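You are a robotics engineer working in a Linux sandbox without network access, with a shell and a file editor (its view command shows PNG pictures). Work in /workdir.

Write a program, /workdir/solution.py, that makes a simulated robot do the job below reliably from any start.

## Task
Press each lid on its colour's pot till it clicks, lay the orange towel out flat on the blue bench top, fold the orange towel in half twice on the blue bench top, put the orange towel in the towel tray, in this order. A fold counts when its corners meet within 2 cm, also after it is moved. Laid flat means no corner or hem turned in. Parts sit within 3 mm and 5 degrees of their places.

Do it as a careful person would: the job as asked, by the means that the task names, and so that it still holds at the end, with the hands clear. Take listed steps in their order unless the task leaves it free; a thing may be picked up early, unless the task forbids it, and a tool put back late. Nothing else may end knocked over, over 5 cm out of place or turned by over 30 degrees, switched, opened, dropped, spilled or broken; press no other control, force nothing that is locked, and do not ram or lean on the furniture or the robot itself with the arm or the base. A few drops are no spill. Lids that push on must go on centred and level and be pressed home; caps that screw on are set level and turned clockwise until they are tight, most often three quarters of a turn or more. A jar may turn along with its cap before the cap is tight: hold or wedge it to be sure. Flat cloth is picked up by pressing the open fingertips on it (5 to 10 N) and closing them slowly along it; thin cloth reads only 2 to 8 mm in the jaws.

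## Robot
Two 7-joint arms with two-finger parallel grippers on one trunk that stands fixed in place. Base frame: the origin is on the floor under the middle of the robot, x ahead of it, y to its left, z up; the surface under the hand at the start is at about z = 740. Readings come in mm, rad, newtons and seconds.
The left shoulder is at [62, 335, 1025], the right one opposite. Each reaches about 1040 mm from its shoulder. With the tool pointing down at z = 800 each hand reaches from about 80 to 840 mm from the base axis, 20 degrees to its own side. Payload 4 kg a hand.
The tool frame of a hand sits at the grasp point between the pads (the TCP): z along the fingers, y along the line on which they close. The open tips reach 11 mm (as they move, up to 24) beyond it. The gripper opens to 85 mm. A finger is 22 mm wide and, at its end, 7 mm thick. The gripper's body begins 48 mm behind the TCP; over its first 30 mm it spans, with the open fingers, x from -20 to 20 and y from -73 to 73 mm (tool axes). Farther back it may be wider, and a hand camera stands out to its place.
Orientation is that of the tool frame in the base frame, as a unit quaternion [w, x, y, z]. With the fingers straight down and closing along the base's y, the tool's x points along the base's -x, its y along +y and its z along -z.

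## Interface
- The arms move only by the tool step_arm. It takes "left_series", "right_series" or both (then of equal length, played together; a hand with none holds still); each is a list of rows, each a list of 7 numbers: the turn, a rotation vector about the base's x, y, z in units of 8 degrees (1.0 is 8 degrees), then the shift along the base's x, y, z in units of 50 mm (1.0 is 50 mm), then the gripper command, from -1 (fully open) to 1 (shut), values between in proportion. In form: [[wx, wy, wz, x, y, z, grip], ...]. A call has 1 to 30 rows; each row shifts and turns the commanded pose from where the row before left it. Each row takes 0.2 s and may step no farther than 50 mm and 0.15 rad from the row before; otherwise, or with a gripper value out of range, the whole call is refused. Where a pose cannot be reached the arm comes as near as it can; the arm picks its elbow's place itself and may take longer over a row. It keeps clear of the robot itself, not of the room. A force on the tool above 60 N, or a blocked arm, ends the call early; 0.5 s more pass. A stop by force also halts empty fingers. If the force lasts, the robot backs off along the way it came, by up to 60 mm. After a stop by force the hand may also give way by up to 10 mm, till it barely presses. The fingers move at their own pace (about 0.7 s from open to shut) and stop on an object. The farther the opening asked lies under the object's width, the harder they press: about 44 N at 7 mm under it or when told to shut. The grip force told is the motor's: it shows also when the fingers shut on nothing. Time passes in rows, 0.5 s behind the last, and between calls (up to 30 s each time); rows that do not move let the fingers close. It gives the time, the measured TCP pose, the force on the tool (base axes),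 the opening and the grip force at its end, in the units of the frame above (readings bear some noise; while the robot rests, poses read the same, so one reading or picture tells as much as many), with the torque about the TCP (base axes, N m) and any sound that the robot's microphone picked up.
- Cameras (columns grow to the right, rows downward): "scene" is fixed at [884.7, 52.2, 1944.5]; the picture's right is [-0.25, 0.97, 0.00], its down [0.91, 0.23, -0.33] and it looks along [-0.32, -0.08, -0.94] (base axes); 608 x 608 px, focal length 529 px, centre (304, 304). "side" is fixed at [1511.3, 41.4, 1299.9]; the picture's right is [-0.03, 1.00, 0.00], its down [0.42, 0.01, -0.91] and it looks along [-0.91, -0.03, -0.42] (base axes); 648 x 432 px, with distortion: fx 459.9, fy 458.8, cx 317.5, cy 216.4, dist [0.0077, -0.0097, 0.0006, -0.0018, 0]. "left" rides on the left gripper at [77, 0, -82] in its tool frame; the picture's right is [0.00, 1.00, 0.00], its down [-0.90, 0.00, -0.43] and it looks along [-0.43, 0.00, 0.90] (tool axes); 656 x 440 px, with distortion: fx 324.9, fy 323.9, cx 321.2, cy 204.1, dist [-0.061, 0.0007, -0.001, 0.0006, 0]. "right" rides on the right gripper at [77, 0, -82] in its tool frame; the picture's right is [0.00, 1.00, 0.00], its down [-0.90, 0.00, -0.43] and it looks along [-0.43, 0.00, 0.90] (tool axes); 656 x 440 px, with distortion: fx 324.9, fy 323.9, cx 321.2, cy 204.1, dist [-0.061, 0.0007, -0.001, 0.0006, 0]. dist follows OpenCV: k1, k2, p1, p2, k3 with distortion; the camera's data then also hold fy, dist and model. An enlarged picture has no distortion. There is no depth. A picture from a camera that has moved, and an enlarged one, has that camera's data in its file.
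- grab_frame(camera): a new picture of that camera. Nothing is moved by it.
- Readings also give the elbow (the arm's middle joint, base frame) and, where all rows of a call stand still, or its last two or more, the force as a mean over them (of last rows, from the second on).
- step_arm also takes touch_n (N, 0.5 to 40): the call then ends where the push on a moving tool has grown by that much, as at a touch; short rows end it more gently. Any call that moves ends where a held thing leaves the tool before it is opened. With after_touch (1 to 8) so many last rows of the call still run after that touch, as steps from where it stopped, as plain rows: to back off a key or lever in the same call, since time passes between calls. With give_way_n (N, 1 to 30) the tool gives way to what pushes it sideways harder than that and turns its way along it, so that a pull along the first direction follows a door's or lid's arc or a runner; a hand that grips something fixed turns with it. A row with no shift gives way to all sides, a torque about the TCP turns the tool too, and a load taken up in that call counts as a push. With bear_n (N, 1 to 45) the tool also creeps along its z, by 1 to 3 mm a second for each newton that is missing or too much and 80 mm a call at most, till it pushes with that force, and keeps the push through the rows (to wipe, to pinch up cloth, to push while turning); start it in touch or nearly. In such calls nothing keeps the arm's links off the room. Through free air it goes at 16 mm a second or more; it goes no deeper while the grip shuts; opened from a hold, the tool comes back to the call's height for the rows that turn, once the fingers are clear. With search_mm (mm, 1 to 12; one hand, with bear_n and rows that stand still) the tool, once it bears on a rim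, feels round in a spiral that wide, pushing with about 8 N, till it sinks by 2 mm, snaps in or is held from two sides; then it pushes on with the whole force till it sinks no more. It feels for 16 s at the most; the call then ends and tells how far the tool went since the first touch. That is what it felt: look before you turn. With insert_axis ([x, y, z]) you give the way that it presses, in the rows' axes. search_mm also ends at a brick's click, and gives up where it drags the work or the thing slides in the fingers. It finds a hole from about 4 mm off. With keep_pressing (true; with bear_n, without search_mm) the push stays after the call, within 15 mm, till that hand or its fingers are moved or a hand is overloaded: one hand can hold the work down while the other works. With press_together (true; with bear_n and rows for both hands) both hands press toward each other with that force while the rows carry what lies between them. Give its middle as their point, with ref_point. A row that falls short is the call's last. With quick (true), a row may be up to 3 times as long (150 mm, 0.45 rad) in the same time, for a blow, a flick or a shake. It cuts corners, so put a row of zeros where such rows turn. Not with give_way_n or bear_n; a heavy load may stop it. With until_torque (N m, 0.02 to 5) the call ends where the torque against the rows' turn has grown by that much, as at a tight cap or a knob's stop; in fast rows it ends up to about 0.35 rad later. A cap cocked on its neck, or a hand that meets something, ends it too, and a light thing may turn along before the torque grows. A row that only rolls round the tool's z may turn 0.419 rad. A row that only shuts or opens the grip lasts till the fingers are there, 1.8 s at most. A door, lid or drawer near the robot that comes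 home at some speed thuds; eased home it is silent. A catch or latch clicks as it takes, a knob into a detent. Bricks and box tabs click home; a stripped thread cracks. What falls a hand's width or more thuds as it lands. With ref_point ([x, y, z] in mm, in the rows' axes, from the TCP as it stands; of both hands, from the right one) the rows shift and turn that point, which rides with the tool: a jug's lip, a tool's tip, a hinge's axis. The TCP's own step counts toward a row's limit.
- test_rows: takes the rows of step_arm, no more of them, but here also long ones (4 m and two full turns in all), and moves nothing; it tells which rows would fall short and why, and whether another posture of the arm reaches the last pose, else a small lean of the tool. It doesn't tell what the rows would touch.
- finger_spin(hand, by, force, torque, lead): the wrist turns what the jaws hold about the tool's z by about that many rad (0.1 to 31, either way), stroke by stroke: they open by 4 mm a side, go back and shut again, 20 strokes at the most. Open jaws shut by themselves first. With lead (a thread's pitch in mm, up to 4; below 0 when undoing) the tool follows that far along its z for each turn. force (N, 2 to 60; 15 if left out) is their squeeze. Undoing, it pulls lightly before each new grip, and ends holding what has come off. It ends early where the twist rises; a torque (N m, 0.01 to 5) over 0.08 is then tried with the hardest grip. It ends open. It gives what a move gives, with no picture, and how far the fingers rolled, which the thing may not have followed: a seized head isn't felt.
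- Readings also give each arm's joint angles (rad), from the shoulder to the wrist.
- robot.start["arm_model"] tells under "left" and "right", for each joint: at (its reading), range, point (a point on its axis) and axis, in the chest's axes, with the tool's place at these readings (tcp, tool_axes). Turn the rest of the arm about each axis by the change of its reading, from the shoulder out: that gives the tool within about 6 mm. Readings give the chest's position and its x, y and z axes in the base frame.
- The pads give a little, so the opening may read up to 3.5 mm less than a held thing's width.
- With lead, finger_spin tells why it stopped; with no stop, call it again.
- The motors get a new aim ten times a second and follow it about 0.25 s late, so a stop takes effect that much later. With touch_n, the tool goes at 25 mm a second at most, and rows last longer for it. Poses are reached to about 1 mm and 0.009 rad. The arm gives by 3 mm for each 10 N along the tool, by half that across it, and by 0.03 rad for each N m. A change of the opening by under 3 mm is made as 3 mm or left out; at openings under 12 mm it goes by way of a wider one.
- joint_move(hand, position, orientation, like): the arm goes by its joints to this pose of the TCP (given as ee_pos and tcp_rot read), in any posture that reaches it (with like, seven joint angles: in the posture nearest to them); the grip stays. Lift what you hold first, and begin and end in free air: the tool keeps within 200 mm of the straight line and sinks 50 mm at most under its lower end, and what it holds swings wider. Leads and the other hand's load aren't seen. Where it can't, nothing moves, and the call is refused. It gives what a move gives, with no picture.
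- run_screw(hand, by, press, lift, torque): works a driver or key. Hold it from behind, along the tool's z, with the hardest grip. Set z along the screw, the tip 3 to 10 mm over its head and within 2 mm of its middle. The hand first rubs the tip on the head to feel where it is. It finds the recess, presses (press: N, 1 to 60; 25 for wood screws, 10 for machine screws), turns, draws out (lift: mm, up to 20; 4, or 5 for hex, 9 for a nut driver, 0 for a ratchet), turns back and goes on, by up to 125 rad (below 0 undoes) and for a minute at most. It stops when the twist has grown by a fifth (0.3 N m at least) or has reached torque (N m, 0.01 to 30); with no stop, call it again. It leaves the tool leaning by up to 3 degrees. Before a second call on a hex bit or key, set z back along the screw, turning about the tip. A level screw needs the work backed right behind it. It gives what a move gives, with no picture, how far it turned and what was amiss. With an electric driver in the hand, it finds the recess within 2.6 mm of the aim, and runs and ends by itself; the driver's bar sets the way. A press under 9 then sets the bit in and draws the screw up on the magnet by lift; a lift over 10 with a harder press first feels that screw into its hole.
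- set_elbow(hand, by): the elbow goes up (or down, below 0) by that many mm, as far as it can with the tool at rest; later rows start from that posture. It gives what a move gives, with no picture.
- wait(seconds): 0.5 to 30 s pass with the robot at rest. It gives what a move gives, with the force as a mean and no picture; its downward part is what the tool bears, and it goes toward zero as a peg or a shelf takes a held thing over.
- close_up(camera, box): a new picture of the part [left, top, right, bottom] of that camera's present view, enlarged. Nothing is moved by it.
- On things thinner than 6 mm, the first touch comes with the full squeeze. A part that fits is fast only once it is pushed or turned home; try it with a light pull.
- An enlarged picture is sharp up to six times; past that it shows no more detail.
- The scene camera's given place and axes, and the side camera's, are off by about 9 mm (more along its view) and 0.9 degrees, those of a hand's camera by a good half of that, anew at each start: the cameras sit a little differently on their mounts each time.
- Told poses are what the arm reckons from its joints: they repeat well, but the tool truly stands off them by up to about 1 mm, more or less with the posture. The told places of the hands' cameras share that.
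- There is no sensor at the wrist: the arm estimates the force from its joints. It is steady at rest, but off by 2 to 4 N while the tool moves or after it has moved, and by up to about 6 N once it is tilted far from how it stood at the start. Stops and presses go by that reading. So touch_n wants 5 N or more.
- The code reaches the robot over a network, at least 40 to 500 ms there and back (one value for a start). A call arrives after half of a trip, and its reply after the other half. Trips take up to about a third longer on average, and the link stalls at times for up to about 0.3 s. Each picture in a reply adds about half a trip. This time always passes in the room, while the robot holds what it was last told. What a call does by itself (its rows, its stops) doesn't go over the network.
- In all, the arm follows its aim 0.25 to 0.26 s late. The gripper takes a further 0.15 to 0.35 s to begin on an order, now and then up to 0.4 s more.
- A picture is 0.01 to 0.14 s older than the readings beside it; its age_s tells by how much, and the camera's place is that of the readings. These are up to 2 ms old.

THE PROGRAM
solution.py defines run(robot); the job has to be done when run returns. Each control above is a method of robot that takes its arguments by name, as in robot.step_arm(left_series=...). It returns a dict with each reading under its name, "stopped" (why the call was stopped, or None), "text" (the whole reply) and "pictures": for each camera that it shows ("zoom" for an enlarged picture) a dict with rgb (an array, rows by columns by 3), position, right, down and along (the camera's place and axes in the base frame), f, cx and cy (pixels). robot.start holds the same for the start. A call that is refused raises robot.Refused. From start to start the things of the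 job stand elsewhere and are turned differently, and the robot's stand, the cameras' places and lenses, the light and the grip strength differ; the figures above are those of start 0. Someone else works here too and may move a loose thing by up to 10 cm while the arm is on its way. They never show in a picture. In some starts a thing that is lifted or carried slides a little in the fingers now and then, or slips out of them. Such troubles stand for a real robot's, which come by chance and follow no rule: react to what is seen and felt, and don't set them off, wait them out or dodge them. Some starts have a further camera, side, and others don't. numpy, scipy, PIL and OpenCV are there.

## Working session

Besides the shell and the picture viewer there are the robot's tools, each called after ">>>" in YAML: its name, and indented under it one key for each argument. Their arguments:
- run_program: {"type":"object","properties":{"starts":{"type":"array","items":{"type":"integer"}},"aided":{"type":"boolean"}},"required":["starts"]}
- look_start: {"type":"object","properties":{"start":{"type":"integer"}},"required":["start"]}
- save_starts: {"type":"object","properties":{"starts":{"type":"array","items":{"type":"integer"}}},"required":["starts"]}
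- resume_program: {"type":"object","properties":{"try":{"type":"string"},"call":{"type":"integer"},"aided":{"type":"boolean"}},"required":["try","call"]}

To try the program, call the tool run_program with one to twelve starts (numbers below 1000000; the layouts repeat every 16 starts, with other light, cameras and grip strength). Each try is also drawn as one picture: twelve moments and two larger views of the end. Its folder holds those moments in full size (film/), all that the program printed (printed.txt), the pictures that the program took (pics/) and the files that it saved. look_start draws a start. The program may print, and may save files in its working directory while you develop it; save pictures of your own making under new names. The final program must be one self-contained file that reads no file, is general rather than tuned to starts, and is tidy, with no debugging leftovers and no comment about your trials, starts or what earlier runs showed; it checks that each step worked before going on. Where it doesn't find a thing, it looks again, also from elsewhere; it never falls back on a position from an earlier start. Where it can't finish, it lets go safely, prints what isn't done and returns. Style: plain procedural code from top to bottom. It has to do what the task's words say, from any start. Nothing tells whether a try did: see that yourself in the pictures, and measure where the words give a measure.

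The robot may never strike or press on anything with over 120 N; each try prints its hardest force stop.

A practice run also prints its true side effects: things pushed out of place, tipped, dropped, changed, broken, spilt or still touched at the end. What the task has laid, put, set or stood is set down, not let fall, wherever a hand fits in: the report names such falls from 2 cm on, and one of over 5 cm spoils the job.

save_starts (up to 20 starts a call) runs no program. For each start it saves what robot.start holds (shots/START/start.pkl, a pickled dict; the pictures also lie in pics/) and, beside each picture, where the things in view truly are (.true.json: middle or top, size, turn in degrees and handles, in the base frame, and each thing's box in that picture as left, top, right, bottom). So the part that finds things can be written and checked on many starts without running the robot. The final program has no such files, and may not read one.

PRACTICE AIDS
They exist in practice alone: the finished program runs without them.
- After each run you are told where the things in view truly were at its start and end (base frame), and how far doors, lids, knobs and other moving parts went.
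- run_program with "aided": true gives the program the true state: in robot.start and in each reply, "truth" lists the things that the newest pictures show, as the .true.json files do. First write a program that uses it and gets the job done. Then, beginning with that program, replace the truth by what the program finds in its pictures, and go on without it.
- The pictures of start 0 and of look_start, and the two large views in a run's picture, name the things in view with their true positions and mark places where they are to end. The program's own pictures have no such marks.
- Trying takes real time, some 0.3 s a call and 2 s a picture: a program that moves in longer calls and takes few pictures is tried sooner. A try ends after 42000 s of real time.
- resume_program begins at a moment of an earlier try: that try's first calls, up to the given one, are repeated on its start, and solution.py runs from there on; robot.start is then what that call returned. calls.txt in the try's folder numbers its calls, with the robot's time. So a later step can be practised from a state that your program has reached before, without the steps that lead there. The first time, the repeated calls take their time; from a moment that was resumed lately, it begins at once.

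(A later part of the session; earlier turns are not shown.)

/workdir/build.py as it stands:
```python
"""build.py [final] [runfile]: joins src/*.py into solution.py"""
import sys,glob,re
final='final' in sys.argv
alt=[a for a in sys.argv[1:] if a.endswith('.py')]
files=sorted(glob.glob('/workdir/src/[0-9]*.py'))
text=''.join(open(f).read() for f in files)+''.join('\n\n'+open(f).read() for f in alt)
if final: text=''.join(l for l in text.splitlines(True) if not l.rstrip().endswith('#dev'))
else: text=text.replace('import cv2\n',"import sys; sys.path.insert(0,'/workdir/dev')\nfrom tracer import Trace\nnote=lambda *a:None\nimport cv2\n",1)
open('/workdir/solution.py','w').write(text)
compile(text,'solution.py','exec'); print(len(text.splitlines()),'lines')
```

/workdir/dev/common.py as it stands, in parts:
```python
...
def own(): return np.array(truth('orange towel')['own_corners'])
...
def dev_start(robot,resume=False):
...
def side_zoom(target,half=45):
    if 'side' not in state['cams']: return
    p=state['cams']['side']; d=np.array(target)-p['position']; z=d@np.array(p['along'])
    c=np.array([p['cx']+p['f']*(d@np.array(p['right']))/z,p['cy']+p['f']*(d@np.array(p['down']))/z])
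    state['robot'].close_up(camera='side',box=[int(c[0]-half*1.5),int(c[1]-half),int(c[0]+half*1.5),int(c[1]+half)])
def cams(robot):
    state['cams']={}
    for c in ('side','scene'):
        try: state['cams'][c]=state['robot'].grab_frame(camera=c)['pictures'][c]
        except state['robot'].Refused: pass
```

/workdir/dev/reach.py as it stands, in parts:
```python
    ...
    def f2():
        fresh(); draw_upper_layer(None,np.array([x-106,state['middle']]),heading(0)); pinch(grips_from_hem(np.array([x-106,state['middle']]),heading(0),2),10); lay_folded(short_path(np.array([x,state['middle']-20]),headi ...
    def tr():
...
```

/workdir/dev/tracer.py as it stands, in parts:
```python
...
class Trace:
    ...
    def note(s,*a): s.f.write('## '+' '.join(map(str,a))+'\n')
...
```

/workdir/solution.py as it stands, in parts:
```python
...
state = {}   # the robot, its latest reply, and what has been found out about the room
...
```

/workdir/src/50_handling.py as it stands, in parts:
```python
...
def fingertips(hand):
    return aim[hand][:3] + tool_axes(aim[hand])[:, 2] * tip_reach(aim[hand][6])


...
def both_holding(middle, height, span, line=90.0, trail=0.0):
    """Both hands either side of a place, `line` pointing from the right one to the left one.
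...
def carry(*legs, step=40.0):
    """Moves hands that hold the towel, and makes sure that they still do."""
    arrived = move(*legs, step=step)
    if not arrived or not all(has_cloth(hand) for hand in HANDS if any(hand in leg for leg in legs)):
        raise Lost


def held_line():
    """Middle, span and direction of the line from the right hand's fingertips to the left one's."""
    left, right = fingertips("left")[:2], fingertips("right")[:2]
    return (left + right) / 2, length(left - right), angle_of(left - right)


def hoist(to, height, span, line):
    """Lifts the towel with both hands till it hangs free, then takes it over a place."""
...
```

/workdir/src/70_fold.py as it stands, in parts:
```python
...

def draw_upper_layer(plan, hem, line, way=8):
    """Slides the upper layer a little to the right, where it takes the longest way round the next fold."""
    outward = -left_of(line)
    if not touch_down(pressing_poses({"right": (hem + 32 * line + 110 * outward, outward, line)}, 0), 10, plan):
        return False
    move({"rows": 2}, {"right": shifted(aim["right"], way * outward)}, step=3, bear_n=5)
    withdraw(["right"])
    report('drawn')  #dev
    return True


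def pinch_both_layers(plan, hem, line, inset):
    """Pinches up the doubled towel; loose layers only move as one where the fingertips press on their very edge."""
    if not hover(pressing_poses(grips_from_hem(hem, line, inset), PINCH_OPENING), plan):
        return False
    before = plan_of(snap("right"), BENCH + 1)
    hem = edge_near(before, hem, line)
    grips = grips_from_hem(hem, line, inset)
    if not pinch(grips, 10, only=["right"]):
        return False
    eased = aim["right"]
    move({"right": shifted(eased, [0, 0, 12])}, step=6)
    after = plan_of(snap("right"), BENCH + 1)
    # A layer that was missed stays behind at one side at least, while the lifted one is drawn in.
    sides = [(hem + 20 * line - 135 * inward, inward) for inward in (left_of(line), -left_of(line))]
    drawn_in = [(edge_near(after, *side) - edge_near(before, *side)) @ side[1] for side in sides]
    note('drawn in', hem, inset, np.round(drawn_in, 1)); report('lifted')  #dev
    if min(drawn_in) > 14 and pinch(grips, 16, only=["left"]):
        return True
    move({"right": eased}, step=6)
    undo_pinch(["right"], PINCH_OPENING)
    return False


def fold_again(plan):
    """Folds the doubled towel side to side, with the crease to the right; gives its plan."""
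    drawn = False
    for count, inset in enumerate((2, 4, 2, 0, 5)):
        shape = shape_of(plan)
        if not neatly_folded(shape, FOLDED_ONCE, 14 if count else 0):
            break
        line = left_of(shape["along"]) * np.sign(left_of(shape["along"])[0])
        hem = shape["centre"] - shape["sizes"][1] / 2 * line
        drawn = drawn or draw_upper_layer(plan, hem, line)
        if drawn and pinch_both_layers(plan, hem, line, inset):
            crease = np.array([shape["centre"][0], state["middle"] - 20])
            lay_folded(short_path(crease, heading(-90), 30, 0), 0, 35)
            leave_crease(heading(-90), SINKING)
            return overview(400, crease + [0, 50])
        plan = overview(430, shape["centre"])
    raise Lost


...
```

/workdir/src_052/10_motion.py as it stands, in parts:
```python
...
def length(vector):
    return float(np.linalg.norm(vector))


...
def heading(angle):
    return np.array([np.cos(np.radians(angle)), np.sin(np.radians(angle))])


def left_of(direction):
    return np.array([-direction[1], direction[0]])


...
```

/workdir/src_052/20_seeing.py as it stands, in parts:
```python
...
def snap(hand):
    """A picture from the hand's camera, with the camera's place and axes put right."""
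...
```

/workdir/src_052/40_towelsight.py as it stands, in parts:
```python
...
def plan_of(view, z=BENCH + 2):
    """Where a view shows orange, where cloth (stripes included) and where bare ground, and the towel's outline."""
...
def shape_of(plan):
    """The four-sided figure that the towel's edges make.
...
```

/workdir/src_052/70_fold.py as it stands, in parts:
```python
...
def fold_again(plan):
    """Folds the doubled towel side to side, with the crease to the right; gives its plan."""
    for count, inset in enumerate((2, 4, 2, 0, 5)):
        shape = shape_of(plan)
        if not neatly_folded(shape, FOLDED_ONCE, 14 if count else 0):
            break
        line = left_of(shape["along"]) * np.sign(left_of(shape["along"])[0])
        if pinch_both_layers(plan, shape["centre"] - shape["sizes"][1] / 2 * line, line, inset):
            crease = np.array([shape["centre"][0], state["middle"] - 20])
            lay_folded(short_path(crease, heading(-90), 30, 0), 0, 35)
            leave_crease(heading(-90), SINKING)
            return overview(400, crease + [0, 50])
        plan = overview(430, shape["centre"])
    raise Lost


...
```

```bash
cd /workdir && grep -h -E '^## (LOG|MOVED)' runs/047_start105/trace.txt runs/048_start105/trace.txt runs/051_start105/trace.txt | cut -c1-170; grep -E '^## (REPORT|pinched|drawn)' runs/051_start105/trace.txt | cut -c1-170; grep -o 'real=[0-9]*' runs/054_start105/trace.txt | tail -1; grep -n 'clos ' runs/054_start105/trace.txt | cut -c1-80
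```

```text
## MOVED eased [[-1, 15, 0], [8, -5, 0], [2, -16, 0], [0, 15, 0]] top 767.0 [(4.7, 7.2), (2.5, 31.3)] [375.9 -88.2 751.9]
## LOG hang h 152 y 130 trail [-2, -94, 12, 2] z [27, 1, 1, 17] x [376, 427, 447, 367] most 114
## LOG V1 h 134 y 130 trail [-12, -97, 12, 1] z [9, 1, 1, 1] x [379, 426, 447, 367] most 114
## LOG V1 h 122 y 84 trail [27, -54, 58, 46] z [9, 1, 1, 1] x [378, 427, 447, 362] most 119
## LOG V1 h 108 y 39 trail [25, -10, 103, 73] z [9, 1, 1, 1] x [361, 427, 447, 363] most 116
## LOG V1 h 89 y -12 trail [60, 33, 153, 93] z [11, 1, 1, 1] x [358, 424, 451, 358] most 132
## LOG V1 h 30 y -56 trail [95, 72, 189, 131] z [13, 1, 1, 4] x [358, 422, 460, 363] most 139
## LOG V1 h 22 y -95 trail [97, 76, 191, 132] z [13, 1, 1, 8] x [361, 424, 462, 362] most 138
## LOG V1 h 22 y -180 trail [99, 78, 192, 132] z [12, 1, 1, 9] x [362, 425, 463, 362] most 138
## LOG V1 h 10 y -221 trail [100, 79, 194, 133] z [12, 1, 1, 10] x [360, 424, 461, 361] most 138
## LOG hang h 154 y -200 trail [11, -70, 52, 11] z [20, 1, 1, 33] x [369, 473, 439, 365] most 139
## LOG V4 h 134 y -199 trail [6, -71, 53, 6] z [1, 1, 1, 13] x [371, 472, 438, 369] most 129
## LOG V4 h 108 y -109 trail [52, 18, 147, 53] z [1, 1, 1, 1] x [360, 471, 440, 373] most 133
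## LOG V4 h 89 y -59 trail [75, 43, 175, 79] z [1, 1, 1, 1] x [360, 472, 446, 364] most 135
## LOG V4 h 30 y -14 trail [114, 80, 202, 123] z [1, 1, 1, 1] x [361, 473, 450, 362] most 125
## LOG V4 h 21 y 26 trail [118, 85, 204, 127] z [1, 1, 1, 1] x [361, 474, 451, 362] most 124
## LOG hang h 152 y 150 trail [-6, -108, 16, -7] z [27, 1, 1, 17] x [374, 461, 472, 363] most 142
## LOG V2 h 118 y 22 trail [31, -8, 136, 62] z [10, 1, 1, 1] x [360, 465, 467, 363] most 150
## LOG V2 h 101 y -60 trail [48, 14, 153, 80] z [11, 1, 1, 1] x [360, 467, 462, 360] most 147
## LOG V2 h 62 y -130 trail [84, 57, 180, 116] z [12, 1, 1, 1] x [360, 464, 469, 362] most 146
## LOG V2 h 23 y -200 trail [99, 76, 196, 132] z [12, 1, 1, 9] x [363, 463, 472, 363] most 146
## LOG hang h 151 y 120 trail [-6, -102, 25, -7] z [26, 1, 1, 16] x [375, 479, 473, 364] most 150
## LOG V5 h 22 y -109 trail [96, 71, 194, 130] z [11, 1, 1, 9] x [361, 467, 479, 361] most 154
## MOVED eased [[-1, 19, 0], [7, -3, 0], [2, -11, 0], [-1, 18, 0]] top 770.0 [(4.7, 6.9), (2.5, 31.8)] [374.7 -83.9 754.8]
## MOVED eased [[-6, 19, 0], [-1, -13, 0], [1, -10, 0], [-5, 19, 0]] top 773.0 [(6.1, 11.8), (4.0, 32.3)] [376.6 -83.9 755.7]
## LOG hang h 153 y 120 trail [1, 8, 6, 9] rel [-8, -1, -3, 0] z [31, 16, 20, 20] x [359, 358, 365, 361] most 17
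## LOG P1 h 141 y 120 trail [4, 12, 10, 12] rel [-8, 0, -2, 0] z [19, 4, 8, 8] x [359, 357, 365, 360] most 17
## LOG P1 h 112 y 60 trail [33, 57, 59, 63] rel [-30, -6, -4, 0] z [8, 1, 1, 1] x [358, 359, 364, 359] most 31
## LOG P1 h 104 y 20 trail [47, 71, 73, 77] rel [-30, -6, -4, 0] z [7, 1, 2, 3] x [357, 359, 364, 359] most 30
## LOG P1 h 94 y -20 trail [58, 82, 84, 89] rel [-31, -7, -5, 0] z [8, 3, 3, 4] x [358, 361, 366, 361] most 31
## LOG P1 h 64 y -50 trail [86, 107, 109, 114] rel [-28, -7, -5, 0] z [4, 4, 4, 6] x [355, 360, 364, 360] most 29
## LOG P1 h 33 y -73 trail [102, 123, 125, 129] rel [-27, -6, -4, 0] z [4, 4, 4, 6] x [355, 359, 363, 359] most 27
## LOG P1 h 23 y -80 trail [107, 128, 130, 134] rel [-27, -6, -4, 0] z [4, 4, 4, 6] x [354, 358, 363, 359] most 28
## LOG P1 h 22 y -120 trail [109, 129, 131, 135] rel [-26, -6, -4, 0] z [4, 4, 4, 6] x [355, 359, 363, 360] most 27
## LOG hang h 154 y 120 trail [6, 14, 12, 15] rel [-9, -1, -3, 0] z [32, 18, 22, 22] x [357, 355, 363, 359] most 16
## LOG P2 h 147 y 121 trail [9, 16, 16, 18] rel [-9, -2, -2, 0] z [24, 12, 15, 18] x [355, 353, 361, 355] most 14
## LOG P2 h 114 y 40 trail [36, 59, 60, 62] rel [-26, -3, -2, 0] z [8, 1, 2, 4] x [355, 355, 361, 355] most 26
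## LOG P2 h 98 y -10 trail [58, 81, 82, 84] rel [-26, -3, -2, 0] z [5, 3, 3, 5] x [354, 358, 363, 357] most 26
## LOG P2 h 68 y -46 trail [88, 109, 110, 111] rel [-23, -2, -1, 0] z [3, 4, 4, 6] x [354, 358, 364, 358] most 24
## LOG P2 h 39 y -75 trail [107, 127, 127, 129] rel [-22, -2, -2, 0] z [4, 4, 4, 6] x [355, 359, 365, 359] most 22
## LOG P2 h 29 y -100 trail [112, 132, 132, 133] rel [-21, -1, -1, 0] z [4, 4, 4, 6] x [355, 358, 364, 359] most 22
## LOG P2 h 22 y -99 trail [110, 130, 130, 131] rel [-21, -1, -1, 0] z [4, 4, 4, 6] x [355, 358, 365, 359] most 22
## LOG hang h 154 y -150 trail [-11, -10, -11, -4] rel [-7, -6, -7, 0] z [19, 16, 17, 31] x [361, 366, 357, 359] most 18
## LOG P3 h 140 y -151 trail [-12, -10, -12, -4] rel [-8, -6, -8, 0] z [5, 2, 3, 18] x [362, 367, 358, 360] most 18
## LOG P3 h 106 y -60 trail [41, 50, 55, 54] rel [-13, -4, 1, 0] z [1, 1, 1, 3] x [358, 364, 354, 356] most 15
## LOG P3 h 93 y -20 trail [54, 63, 67, 66] rel [-12, -3, 1, 0] z [1, 1, 1, 3] x [358, 363, 353, 355] most 14
## LOG P3 h 64 y 10 trail [84, 93, 97, 96] rel [-12, -3, 1, 0] z [1, 1, 1, 3] x [356, 362, 352, 354] most 14
## LOG P3 h 23 y 40 trail [111, 120, 123, 117] rel [-6, 3, 6, 0] z [1, 1, 1, 4] x [355, 361, 351, 353] most 13
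## pinched right [372. -88.] w 3.6 g 3.1 lean 10 twist 180
## drawn in [359.35195483 -87.92543946] 2 [17.8 17.9]
## REPORT lifted hems 250 246 sides 7 5 diag 253 243 top 783.0 open 0.47 [[344, -214, 1], [346, 36, 1], [343, 39, 3], [343, -207, 3]]
## pinched left [558. -87.] w 4.7 g 5.2 lean 0 twist 0
## REPORT hanging hems 18 26 sides 19 8 diag 20 27 top 907.0 open 0.08 [[357, 66, 13], [359, 84, 12], [355, 85, 19], [368, 64, 28]]
## REPORT laid hems 6 18 sides 19 11 diag 5 25 top 777.0 open 0.24 [[352, 22, 3], [356, 27, 2], [348, 20, 6], [351, 3, 1]]
## REPORT released hems 7 18 sides 19 11 diag 5 25 top 764.0 open 0.26 [[353, 24, 3], [358, 29, 3], [350, 22, 6], [351, 5, 1]]
## REPORT overview hems 7 18 sides 19 11 diag 5 25 top 764.0 open 0.26 [[353, 24, 3], [358, 29, 3], [350, 22, 6], [351, 5, 1]]
real=498
30:12 clos side_zoom<report<draw_upper_layer<fold_again camer=side box=[193, 206
67:29 clos side_zoom<report<pinch_both_layers<fold_again camer=side box=[195, 20
88:38 clos side_zoom<report<overview<fold_again camer=side box=[194, 206, 329, 2
127:55 clos side_zoom<report<pinch_both_layers<fold_again camer=side box=[197, 2
148:64 clos side_zoom<report<overview<fold_again camer=side box=[197, 206, 332, 
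187:81 clos side_zoom<report<pinch_both_layers<fold_again camer=side box=[198, 2
211:89 clos side_zoom<report<lay_folded<fold_again camer=side box=[257, 203, 392
221:92 clos side_zoom<report<lay_folded<fold_again camer=side box=[230, 205, 365
228:95 clos side_zoom<report<leave_crease<fold_again camer=side box=[230, 205, 3
238:101 clos side_zoom<report<overview<fold_again camer=side box=[230, 205, 365,
267:114 clos side_zoom<report<grip_crease<put_in_tray camer=side box=[231, 205, 
274:117 clos side_zoom<report<grip_crease<put_in_tray camer=side box=[231, 205, 
283:120 clos side_zoom<report<grip_crease<put_in_tray camer=side box=[229, 205, 
293:123 clos side_zoom<report<lay_folded<put_in_tray camer=side box=[398, 197, 5
303:126 clos side_zoom<report<lay_folded<put_in_tray camer=side box=[385, 198, 5
310:129 clos side_zoom<report<leave_crease<put_in_tray camer=side box=[384, 198,
323:136 clos side_zoom<report<overview<put_in_tray camer=side box=[384, 198, 519
```

```bash
cd /workdir && python3 - <<'E'
def sub(f,a,b):
    t=open(f).read(); assert t.count(a)==1,(f,a,t.count(a)); open(f,'w').write(t.replace(a,b))
F='src/70_fold.py'
t=open(F).read(); a=t.index('def draw_upper_layer'); b=t.index('def pinch_both_layers'); open(F,'w').write(t[:a]+t[b:])
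sub(F,'''    drawn = False
''','')
sub(F,'''        hem = shape["centre"] - shape["sizes"][1] / 2 * line
        drawn = drawn or draw_upper_layer(plan, hem, line)
        if drawn and pinch_both_layers(plan, hem, line, inset):
''','''        if pinch_both_layers(plan, shape["centre"] - shape["sizes"][1] / 2 * line, line, inset):
''')
sub(F,'min(drawn_in) > 14','min(drawn_in) > 9.5')
t=open('dev/reach.py').read(); open('dev/reach.py','w').write(t.replace(" draw_upper_layer(None,np.array([x-106,state['middle']]),heading(0));",""))
E
grep -E '^## ' runs/049_start105/trace.txt | cut -c1-170
cat > dev/exp22.py <<'E'
def log(tag):
    o=own(); f=fingertips('right'); idx=[3,0,1,2]
    tr=[round(o[i][1]-f[1]) for i in idx]
    note('LOG',tag,'h',round(f[2]-740),'trail',tr,'rel',[t-tr[1] for t in tr],'z',[round(o[i][2]-740) for i in idx],'x',[round(o[i][0]) for i in idx],'most',round(max(length(p-q) for p in o for q in o)))
TAIL=[(56,89),(26,60),(5,32),(0,20)]
V=[('A drag30',[(183,133),(88,105)]+TAIL,35,18),
('B drag0',[(153,133),(88,105)]+TAIL,35,18),
('C',[(128,135),(88,108)]+TAIL,35,18),
('D',[(115,135),(85,105),(56,80),(26,55),(5,30),(0,20)],35,18),
('G',[(100,135),(75,105),(50,72),(20,40),(0,20)],35,18),
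('C45',[(128,135),(88,108)]+TAIL,48,18),
('C0',[(128,135),(88,108)]+TAIL,0,18),
('Bfast',[(153,133),(88,105)]+TAIL,35,45),
('Bslow',[(153,133),(88,105)]+TAIL,35,8),
('diag',[(135,135),(20,30),(0,20)],35,18),
('late',[(150,140),(100,122),(60,100),(25,66),(5,32),(0,20)],35,18),
('longdrag',[(260,133),(130,108),(60,70),(0,20)],35,18),
('A again',[(183,133),(88,105)]+TAIL,35,18),
('C again',[(128,135),(88,108)]+TAIL,35,18)]
def run(robot):
    dev_start(robot,True); state['near']=321.; state['middle']=-86.5; cams(robot)
    plan=plan_of(snap('left')); shape=shape_of(plan)
    line = left_of(shape["along"]) * np.sign(left_of(shape["along"])[0])
    if not pinch_both_layers(plan, shape["centre"] - shape["sizes"][1] / 2 * line, line, 2): return
    span=held_line()[1]; x=shape['centre'][0]; P=lambda w,h,t=0: both_holding(np.array([x,-106.+w]),h,span,0,t)
    hoist(np.array([x,60.]),152,span,0)
    for name,st,tilt,step in V:
        carry(P(st[0][0],152,tilt),{'rows':3},step=20); log('hang')
        carry(P(*st[0],tilt),{'rows':3},step=20)
        carry(*[P(*s,tilt) for s in st[1:-1]],P(*st[-1]),step=step); log(name)
        side_zoom([560,-50,790])
        carry(P(10,60),P(50,120),P(110,152),step=25)
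E
python3 build.py dev/common.py dev/exp22.py
```

```text
## shape [464. -88.] -90 [292.1 208. ] [3.4 0.4] [1.5 0.2 3.  6.5] 1.3
## undisturbed [np.float64(1.0), np.float64(1.0)]
## pinched right [372. -88.] w 2.9 g 31.7 lean 10 twist -180
## REPORT overview hems 279 275 sides 7 4 diag 282 272 top 757.0 open 0.49 [[349, -228, 1], [350, 51, 1], [348, 54, 3], [348, -221, 3]]
## shape [455. -86.] -90 [287.1 204.4] [16.   0.9] [2.4 3.1 1.1 2.2] 1.9
## LOST
1674 lines
```

>>> resume_program:
  try: "038_start105"
  call: 248
  aided: true

```text
start 105: the program ran to its end; ended at 618 s after 97 calls; force stops 0; side effects: cu towel is still touched; picture: runs/055_start105/film.png
truly, at the start (base frame, mm): red pot lid middle [569.0, -550.0, 746.0], turned 15.0 degrees; yellow pot lid middle [754.0, -382.0, 746.0], turned 174.0 degrees; green pot lid middle [707.0, -514.0, 746.0], turned -136.0 degrees; purple pot lid middle [472.0, -515.0, 746.0], turned 153.0 degrees; orange towel middle [623.0, -16.0, 758.0], its own corners [[634.0, -37.0, 741.0], [691.0, -107.0, 758.0], [699.0, -28.0, 741.0], [551.0, 97.0, 741.0]], 29% lying open; blue bench top top [680.0, -100.0, 740.0], turned -90.0 degrees; tray top [592.0, 329.0, 744.0], turned -95.0 degrees
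truly, at the end (base frame, mm): red pot lid middle [406.0, -400.0, 783.0], turned 26.0 degrees; yellow pot lid middle [482.0, -400.0, 783.0], turned 169.0 degrees; green pot lid middle [558.0, -400.0, 783.0], turned -128.0 degrees; purple pot lid middle [634.0, -400.0, 783.0], turned 171.0 degrees; orange towel middle [484.0, 8.0, 809.0], its own corners [[472.0, 97.0, 744.0], [478.0, 95.0, 744.0], [367.0, -10.0, 758.0], [360.0, -22.0, 770.0]], 14% lying open; blue bench top top [680.0, -100.0, 740.0], turned -90.0 degrees; tray top [592.0, 329.0, 744.0], turned -95.0 degrees; towel tray middle [592.0, 329.0, 757.0], turned -95.0 degrees
```

```bash
cd /workdir; grep -E '^## |!!' runs/055_start105/trace.txt | grep -v 'changed by as much' | cut -c1-170; grep -o 't=[0-9.]* real=[0-9]*' runs/055_start105/trace.txt | tail -1
```

```text
## shape [464. -88.] -90 [292.1 208. ] [3.4 0.4] [1.5 0.2 3.  6.5] 1.3
## undisturbed [np.float64(1.0), np.float64(1.0)]
## pinched right [372. -88.] w 3.2 g 5.2 lean 10 twist 180
## drawn in [359.3614706  -87.92173149] 2 [18.8 18. ]
## REPORT lifted hems 249 244 sides 8 4 diag 252 241 top 783.0 open 0.46 [[343, -214, 1], [344, 35, 1], [342, 38, 3], [343, -206, 2]]
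## pinched left [558. -88.] w 4.3 g 6.8 lean 0 twist 0
## LOG hang h 159 trail [-1, 6, 9, 10] rel [-7, 0, 3, 4] z [34, 16, 16, 33] x [354, 350, 354, 344] most 21
## LOG A drag30 h 22 trail [109, 131, 135, 129] rel [-22, 0, 4, -2] z [2, 3, 3, 6] x [350, 353, 355, 350] most 26
## LOG hang h 158 trail [3, 9, 14, 15] rel [-6, 0, 5, 6] z [32, 9, 11, 28] x [352, 353, 357, 347] most 24
## LOG B drag0 h 22 trail [105, 136, 138, 130] rel [-31, 0, 2, -6] z [5, 4, 4, 8] x [351, 354, 358, 351] most 34
## LOG hang h 158 trail [-6, -18, -13, 12] rel [12, 0, 5, 30] z [31, 1, 2, 25] x [366, 395, 401, 350] most 61
## LOG C h 22 trail [110, 109, 114, 115] rel [1, 0, 5, 6] z [9, 1, 2, 1] x [368, 396, 402, 345] most 57
## LOG hang h 159 trail [-7, -8, -4, 5] rel [1, 0, 4, 13] z [30, 1, 2, 24] x [361, 410, 416, 355] most 65
## LOG D h 22 trail [113, 107, 112, 121] rel [6, 0, 5, 14] z [6, 1, 2, 1] x [368, 409, 415, 346] most 70
## LOG hang h 158 trail [-7, 7, 11, 1] rel [-14, 0, 4, -6] z [29, 1, 2, 24] x [359, 412, 418, 358] most 67
## LOG G h 22 trail [86, 107, 111, 109] rel [-21, 0, 4, 2] z [1, 1, 2, 1] x [375, 412, 418, 366] most 52
## LOG hang h 161 trail [-10, -23, -18, 3] rel [13, 0, 5, 26] z [33, 2, 2, 29] x [364, 416, 422, 353] most 77
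## LOG C45 h 22 trail [106, 105, 110, 115] rel [1, 0, 5, 10] z [1, 1, 2, 1] x [374, 415, 422, 344] most 78
## LOG hang h 153 trail [-14, -22, -17, -5] rel [8, 0, 5, 17] z [28, 2, 2, 18] x [364, 419, 425, 371] most 66
## LOG C0 h 21 trail [110, 107, 111, 126] rel [3, 0, 4, 19] z [10, 1, 2, 1] x [366, 419, 425, 349] most 77
## LOG hang h 159 trail [-14, -46, -41, 0] rel [32, 0, 5, 46] z [29, 3, 3, 25] x [363, 423, 429, 358] most 85
## LOG Bfast h 22 trail [109, 107, 113, 122] rel [2, 0, 6, 15] z [10, 1, 2, 1] x [366, 423, 430, 348] most 82
## LOG hang h 159 trail [-12, -42, -37, 2] rel [30, 0, 5, 44] z [28, 3, 3, 24] x [363, 425, 431, 356] most 87
## LOG Bslow h 23 trail [105, 110, 115, 121] rel [-5, 0, 5, 11] z [10, 1, 2, 1] x [369, 425, 432, 346] most 86
## LOG hang h 159 trail [-10, -22, -18, -1] rel [12, 0, 4, 21] z [29, 2, 3, 24] x [363, 426, 433, 359] most 79
## LOG diag h 22 trail [102, 111, 114, 119] rel [-9, 0, 3, 8] z [1, 1, 2, 1] x [373, 424, 433, 344] most 89
## LOG hang h 158 trail [-18, -38, -35, 1] rel [20, 0, 3, 39] z [29, 3, 3, 24] x [364, 426, 434, 356] most 88
## LOG late h 22 trail [108, 111, 114, 121] rel [-3, 0, 3, 10] z [10, 2, 2, 1] x [366, 426, 435, 347] most 88
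## LOG hang h 158 trail [-13, -49, -44, 4] rel [36, 0, 5, 53] z [28, 3, 3, 23] x [363, 429, 437, 355] most 97
## LOG longdrag h 22 trail [111, 214, 210, 127] rel [-103, 0, -4, -87] z [4, 3, 3, 1] x [355, 460, 468, 346] most 150
## LOG hang h 158 trail [-28, 28, 26, -6] rel [-56, 0, -2, -34] z [29, 3, 3, 24] x [359, 473, 481, 356] most 136
## LOG A again h 21 trail [101, 210, 206, 124] rel [-109, 0, -4, -86] z [5, 4, 4, 6] x [352, 473, 480, 347] most 166
## LOG hang h 159 trail [-12, 80, 77, -1] rel [-92, 0, -3, -81] z [28, 4, 4, 24] x [357, 473, 479, 354] most 153
## LOG C again h 22 trail [60, 209, 206, 131] rel [-149, 0, -3, -78] z [1, 5, 5, 1] x [359, 473, 479, 352] most 189
t=617.5 real=921
```

```bash
cd /workdir && cat > dev/latch.py <<'E'
import glob,re,numpy as np
rows=[]
for f in sorted(glob.glob('/workdir/runs/0[2-9]*/trace.txt')):
    L=open(f).read().split('\n'); calls=[]; pt=None
    for l in L:
        m=re.match(r'(\d+) step (\S+) (.*) t=([\d.]+)',l)
        if m: calls.append(dict(n=int(m[1]),who=m[2],opt=m[3],t=float(m[4]),h={}))
        m=re.match(r'     ([lr]) \[(.*?)\] F=\[(.*?)\] w=([\d.]+) g=([\d.]+)',l)
        if m and calls: calls[-1]['h'][m[1]]=(float(m[4]),float(m[5]),float(m[3].split(',')[2]))
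    for i,c in enumerate(calls):
        if c['who'].startswith('ease_up') and i>1:
            p=calls[i-1]
            for h in c['h']:
                if h in p['h']:
                    later=[d['h'][h][:2] for d in calls[i+1:i+4] if h in d['h']]
                    rows.append((f[14:-10],c['n'],h,p['who'].split('<')[0][:6],'bear' in p['opt'],len(p['h']),round(p['t']-calls[i-2]['t'],1),p['h'][h],c['h'][h][:2],later[-1] if later else None))
print(len(rows))
for r in rows:
    if r[0]>='038': print(*r)
E
python3 dev/latch.py | cut -c1-130
```

```text
121
038_start100 173 r work_f True 1 7.6 (4.1, 3.4, 8.7) (2.3, 21.2) (2.3, 21.6)
038_start100 197 l work_f True 1 7.8 (5.5, 4.3, 8.9) (2.3, 21.9) (2.3, 21.9)
038_start100 210 r work_f True 1 3.2 (0.0, 17.3, 9.4) (0.0, 17.5) (40.0, 0.1)
038_start100 221 r work_f True 1 3.2 (0.0, 18.1, 9.5) (0.0, 17.7) (40.0, 0.1)
038_start100 232 r work_f True 1 8.6 (6.1, 4.6, 9.2) (2.0, 22.3) (2.0, 22.0)
038_start101 169 l work_f True 1 4.0 (3.9, 28.9, 9.2) (2.1, 28.9) (2.1, 28.7)
038_start101 192 l work_f True 1 8.4 (3.7, 4.3, 9.7) (2.3, 28.7) (2.3, 28.9)
038_start101 206 r work_f True 1 4.5 (7.1, 26.4, 7.6) (5.5, 22.2) (2.8, 28.4)
038_start101 235 l work_f True 2 8.0 (3.9, 4.3, 9.2) (3.9, 3.3) (0.0, 23.0)
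038_start101 235 r work_f True 2 8.0 (5.5, 6.3, 8.3) (2.3, 28.7) (2.3, 28.7)
038_start102 344 r work_f True 1 7.7 (0.8, 36.4, 8.7) (0.8, 37.0) (24.0, 0.1)
038_start102 355 r work_f True 1 8.1 (5.5, 5.3, 8.9) (1.9, 37.1) (1.6, 37.1)
038_start102 381 l work_f True 1 8.3 (4.0, 6.0, 8.4) (2.4, 37.1) (1.9, 36.4)
038_start102 394 r work_f True 1 4.1 (1.9, 36.7, 8.2) (1.9, 36.7) (1.9, 36.5)
038_start103 191 r work_f True 1 9.4 (6.5, 2.9, 9.9) (2.5, 21.8) (2.5, 22.0)
038_start103 204 l work_f True 1 9.2 (8.7, 9.4, 9.1) (2.5, 21.5) (2.5, 22.2)
038_start103 224 l work_f True 1 5.8 (2.5, 21.8, 8.6) (2.5, 21.9) (2.5, 21.6)
038_start103 257 l work_f True 2 5.1 (2.5, 22.1, 9.2) (2.5, 21.5) (2.5, 21.6)
038_start103 257 r work_f True 2 5.1 (2.5, 21.4, 9.3) (2.5, 22.3) (2.5, 21.9)
038_start103 277 l work_f True 2 9.3 (6.5, 3.5, 9.1) (2.5, 22.3) (7.1, 5.1)
038_start103 277 r work_f True 2 9.3 (5.6, 3.3, 9.6) (2.5, 22.0) (6.8, 3.5)
038_start103 281 l work_f True 2 11.1 (7.1, 5.1, 6.5) (3.1, 22.1) (3.1, 21.3)
038_start103 281 r work_f True 2 11.1 (6.8, 3.5, 7.1) (4.0, 21.9) (4.0, 21.9)
038_start103 303 l grip_c False 2 12.6 (3.7, 17.0, 1.7) (3.1, 16.1) (40.3, 0.0)
038_start103 303 r grip_c False 2 12.6 (2.8, 2.2, -1.9) (2.8, 2.2) (39.7, 0.1)
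038_start105 172 r work_f True 1 7.8 (3.6, 6.6, 8.1) (2.9, 3.7) (2.9, 2.9)
038_start105 185 l work_f True 1 7.8 (4.7, 6.7, 9.8) (2.9, 31.7) (2.9, 31.2)
038_start105 205 l work_f True 1 9.0 (3.6, 4.5, 8.9) (2.9, 3.3) (2.5, 32.5)
038_start105 238 l work_f True 2 9.8 (3.6, 9.7, 9.1) (2.9, 7.3) (2.9, 6.4)
038_start105 238 r work_f True 2 9.8 (2.5, 32.6, 9.9) (2.5, 31.7) (2.5, 31.8)
038_start105 258 l work_f True 2 13.4 (4.0, 31.5, 9.0) (4.0, 32.2) (4.0, 31.7)
038_start105 258 r work_f True 2 13.4 (3.2, 6.6, 9.6) (2.9, 5.5) (3.2, 31.6)
038_start105 262 l work_f True 2 5.0 (4.0, 31.7, 8.5) (4.0, 31.7) (79.9, 0.1)
038_start105 262 r work_f True 2 5.0 (3.2, 31.6, 7.1) (2.9, 31.7) (80.6, 0.0)
038_start106 180 l work_f True 2 13.1 (5.2, 3.8, 8.1) (2.4, 34.5) (2.4, 34.8)
038_start106 180 r work_f True 2 13.1 (5.2, 3.4, 9.2) (2.4, 34.8) (2.4, 34.8)
038_start106 199 l work_f True 2 9.2 (2.4, 34.7, 8.9) (2.4, 35.3) (2.4, 34.9)
038_start106 199 r work_f True 2 9.2 (6.4, 7.3, 9.1) (3.6, 34.7) (3.6, 34.7)
038_start106 236 l work_f True 2 8.1 (4.4, 5.3, 9.5) (2.4, 34.6) (2.4, 34.6)
038_start106 236 r work_f True 2 8.1 (3.2, 6.5, 8.3) (2.8, 5.1) (2.8, 5.5)
038_start106 256 l work_f True 2 9.4 (5.2, 7.3, 9.5) (4.8, 6.8) (5.6, 6.8)
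038_start106 256 r work_f True 2 9.4 (2.4, 34.9, 9.7) (2.4, 34.8) (5.2, 5.3)
038_start106 260 l work_f True 2 8.3 (5.6, 6.8, 7.1) (5.2, 5.5) (5.2, 5.6)
038_start106 260 r work_f True 2 8.3 (5.2, 5.3, 7.7) (4.4, 3.9) (4.4, 3.4)
038_start107 163 r work_f True 1 7.8 (6.4, 3.8, 9.7) (2.4, 20.6) (2.4, 21.1)
038_start107 189 l work_f True 1 9.3 (4.0, 3.0, 8.8) (2.4, 21.4) (2.4, 20.9)
038_start107 202 r work_f True 1 7.7 (7.2, 7.9, 8.9) (3.2, 20.5) (3.2, 20.6)
038_start107 222 r work_f True 1 9.1 (4.5, 2.5, 8.6) (2.4, 20.5) (2.4, 21.5)
038_start108 328 r work_f True 1 9.2 (4.3, 5.3, 9.1) (2.4, 42.7) (2.0, 42.4)
038_start108 341 l work_f True 1 4.6 (1.5, 42.7, 8.7) (1.5, 42.8) (1.5, 42.4)
038_start108 361 l work_f True 1 9.0 (4.1, 10.2, 8.8) (2.8, 5.6) (2.8, 5.3)
038_start108 394 l work_f True 2 9.0 (5.6, 7.1, 9.2) (2.4, 42.7) (2.4, 43.0)
038_start108 394 r work_f True 2 9.0 (4.8, 6.7, 8.8) (2.0, 42.6) (2.0, 43.5)
038_start108 414 l work_f True 2 9.0 (5.2, 9.1, 8.5) (5.2, 9.0) (3.6, 42.4)
038_start108 414 r work_f True 2 9.0 (2.4, 42.9, 9.6) (2.4, 42.7) (3.6, 42.9)
038_start108 418 l work_f True 2 6.6 (3.6, 42.4, 7.5) (3.6, 42.9) (3.6, 42.7)
038_start108 418 r work_f True 2 6.6 (3.6, 42.9, 7.0) (3.6, 42.4) (3.6, 42.6)
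038_start109 167 l work_f True 1 3.2 (2.8, 31.5, 10.2) (2.8, 32.1) (2.3, 31.1)
038_start109 191 r work_f True 1 9.6 (3.9, 4.4, 8.6) (2.3, 31.8) (2.3, 32.0)
038_start109 204 l work_f True 1 5.4 (3.2, 31.7, 9.2) (3.2, 32.2) (3.2, 31.9)
038_start109 224 l work_f True 1 8.6 (3.2, 3.7, 8.9) (2.3, 31.9) (2.3, 31.4)
038_start110 169 r work_f True 1 4.9 (2.5, 30.8, 9.2) (2.5, 30.6) (2.5, 30.7)
038_start110 182 l work_f True 1 8.7 (7.3, 21.8, 8.4) (2.5, 7.2) (2.5, 6.6)
038_start110 202 l work_f True 1 9.0 (3.9, 4.3, 8.4) (2.5, 31.3) (2.5, 31.0)
038_start110 235 l work_f True 2 5.1 (2.5, 30.8, 8.5) (2.5, 30.6) (2.5, 31.0)
038_start110 235 r work_f True 2 5.1 (2.5, 31.4, 9.5) (2.5, 30.7) (2.5, 30.9)
038_start110 255 l work_f True 2 4.7 (3.9, 30.0, 9.3) (3.9, 31.0) (4.8, 8.3)
038_start110 255 r work_f True 2 4.7 (2.5, 30.5, 9.2) (2.5, 31.2) (3.6, 31.2)
038_start110 259 l work_f True 2 8.1 (4.8, 8.3, 7.5) (4.8, 8.0) (4.8, 8.1)
038_start110 259 r work_f True 2 8.1 (3.6, 31.2, 7.3) (3.6, 30.6) (3.6, 30.6)
038_start97 182 r work_f True 1 8.6 (3.6, 6.1, 8.9) (2.7, 3.8) (2.7, 4.1)
038_start97 195 l work_f True 1 8.4 (5.3, 7.2, 10.3) (2.7, 34.5) (2.7, 35.2)
038_start97 215 l work_f True 1 3.6 (0.0, 28.3, 9.6) (0.0, 27.9) (23.6, 0.1)
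038_start97 226 l work_f True 1 9.0 (4.4, 8.1, 9.0) (4.1, 5.3) (3.6, 4.6)
038_start99 175 r work_f True 1 9.0 (6.1, 4.0, 8.5) (2.6, 29.7) (2.6, 29.8)
038_start99 189 l work_f True 1 7.7 (4.8, 3.1, 9.1) (2.6, 29.6) (2.6, 29.9)
038_start99 215 l work_f True 2 10.5 (3.5, 2.9, 8.0) (1.9, 29.9) (2.6, 29.5)
038_start99 215 r work_f True 2 10.5 (2.6, 29.8, 8.9) (2.6, 29.9) (2.6, 29.2)
040_start105 15 r work_f True 1 6.2 (4.3, 31.8, 7.4) (4.0, 32.0) (4.0, 31.8)
041_start105 7 r work_f True 1 42.9 (44.3, 14.4, 28.3) (4.7, 11.6) (4.0, 31.6)
042_start105 6 r work_f True 1 4.4 (4.3, 32.0, 8.9) (4.3, 31.3) None
043_start105 6 r work_f True 1 9.2 (4.0, 8.2, 8.8) (2.9, 3.9) None
044_start105 6 r work_f True 1 9.2 (4.7, 6.8, 8.0) (4.3, 5.1) None
045_start105 6 r work_f True 1 9.0 (4.7, 6.0, 9.1) (2.5, 31.3) None
046_start105 18 l work_f True 2 9.7 (3.6, 31.9, 10.1) (3.6, 31.9) (40.0, 0.1)
046_start105 18 r work_f True 2 9.7 (5.0, 7.8, 8.8) (2.9, 31.7) (40.0, 0.1)
046_start105 40 l work_f True 2 9.2 (4.0, 31.6, 8.6) (3.6, 31.6) (3.6, 31.7)
046_start105 40 r work_f True 2 9.2 (6.1, 14.9, 8.6) (3.6, 32.1) (3.6, 31.3)
046_start105 67 l grip_c False 2 8.4 (3.6, 31.9, 0.5) (3.6, 31.7) (3.6, 32.1)
046_start105 67 r grip_c False 2 8.4 (4.0, 31.9, 0.3) (4.0, 31.4) (3.6, 31.6)
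047_start105 6 l work_f True 2 8.8 (4.7, 8.4, 9.2) (4.7, 7.2) (4.7, 8.4)
047_start105 6 r work_f True 2 8.8 (5.0, 6.5, 10.5) (2.5, 31.3) (2.5, 31.5)
048_start105 6 l work_f True 2 10.2 (4.7, 6.9, 9.0) (4.7, 6.9) (40.0, 0.1)
048_start105 6 r work_f True 2 10.2 (2.5, 31.4, 11.4) (2.5, 31.8) (40.0, 0.2)
048_start105 15 l work_f True 2 9.0 (6.1, 11.8, 8.6) (6.1, 11.8) (6.1, 12.0)
048_start105 15 r work_f True 2 9.0 (7.2, 12.7, 9.4) (4.0, 32.3) (4.0, 32.1)
049_start105 17 r work_f True 1 7.8 (5.0, 5.1, 10.5) (2.9, 31.7) (38.9, 0.1)
050_start105 17 r work_f True 1 7.8 (5.0, 5.1, 10.5) (2.9, 31.7) (2.9, 32.4)
050_start105 26 l work_f True 1 8.5 (4.3, 7.0, 9.5) (4.3, 7.4) (4.3, 6.8)
050_start105 53 l grip_c False 2 13.6 (4.0, 31.0, 1.7) (3.6, 30.4) (39.6, 0.1)
050_start105 53 r grip_c False 2 13.6 (2.5, 28.0, -3.2) (2.5, 28.5) (40.3, 0.0)
050_start105 70 l grip_c False 2 7.9 (3.6, 31.3, 0.1) (3.6, 31.8) (40.7, 0.0)
050_start105 70 r grip_c False 2 7.9 (2.2, 32.0, -0.8) (2.2, 31.7) (40.0, 0.1)
050_start105 87 l grip_c False 2 12.8 (3.6, 31.9, 1.6) (3.6, 31.8) (3.6, 32.0)
050_start105 87 r grip_c False 2 12.8 (2.2, 31.5, -3.1) (2.2, 31.6) (2.2, 31.3)
051_start105 17 r work_f True 1 7.8 (4.7, 7.2, 9.1) (3.6, 3.1) (3.6, 3.3)
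051_start105 26 l work_f True 1 8.4 (4.7, 6.0, 8.7) (4.7, 5.2) (4.7, 6.1)
052_start105 17 r work_f True 1 7.8 (5.0, 5.1, 10.5) (2.9, 31.7) (2.9, 32.4)
052_start105 26 l work_f True 1 8.2 (4.0, 8.7, 8.3) (4.0, 9.0) (4.0, 9.0)
052_start105 55 l work_f True 2 2.8 (6.5, 13.2, 8.3) (4.0, 32.2) (40.3, 0.0)
052_start105 55 r work_f True 2 2.8 (2.5, 32.3, 4.9) (2.5, 31.9) (40.3, 0.1)
052_start105 75 l work_f True 2 2.8 (5.8, 16.4, 6.8) (4.0, 31.7) (4.0, 32.1)
052_start105 75 r work_f True 2 2.8 (4.7, 9.2, 6.4) (4.3, 8.3) (4.0, 7.6)
054_start105 25 r work_f True 1 8.0 (4.7, 5.4, 8.8) (2.5, 32.2) (2.5, 32.1)
054_start105 51 r work_f True 1 8.4 (6.5, 13.0, 9.6) (4.0, 7.0) (4.0, 6.4)
054_start105 77 r work_f True 1 3.4 (4.0, 31.8, 9.2) (4.0, 31.6) (4.0, 31.5)
054_start105 86 l work_f True 1 3.4 (3.6, 32.4, 8.3) (3.6, 31.8) (3.6, 31.9)
054_start105 119 l grip_c False 2 2.7 (6.1, 5.3, 1.1) (6.1, 4.3) (5.8, 4.7)
054_start105 119 r grip_c False 2 2.7 (4.0, 31.8, -1.3) (3.6, 31.4) (3.6, 30.4)
055_start105 17 r work_f True 1 8.7 (4.7, 9.3, 8.6) (3.2, 5.2) (3.2, 5.5)
055_start105 25 l work_f True 1 9.4 (4.3, 6.4, 8.7) (4.3, 6.8) (4.7, 6.2)
```

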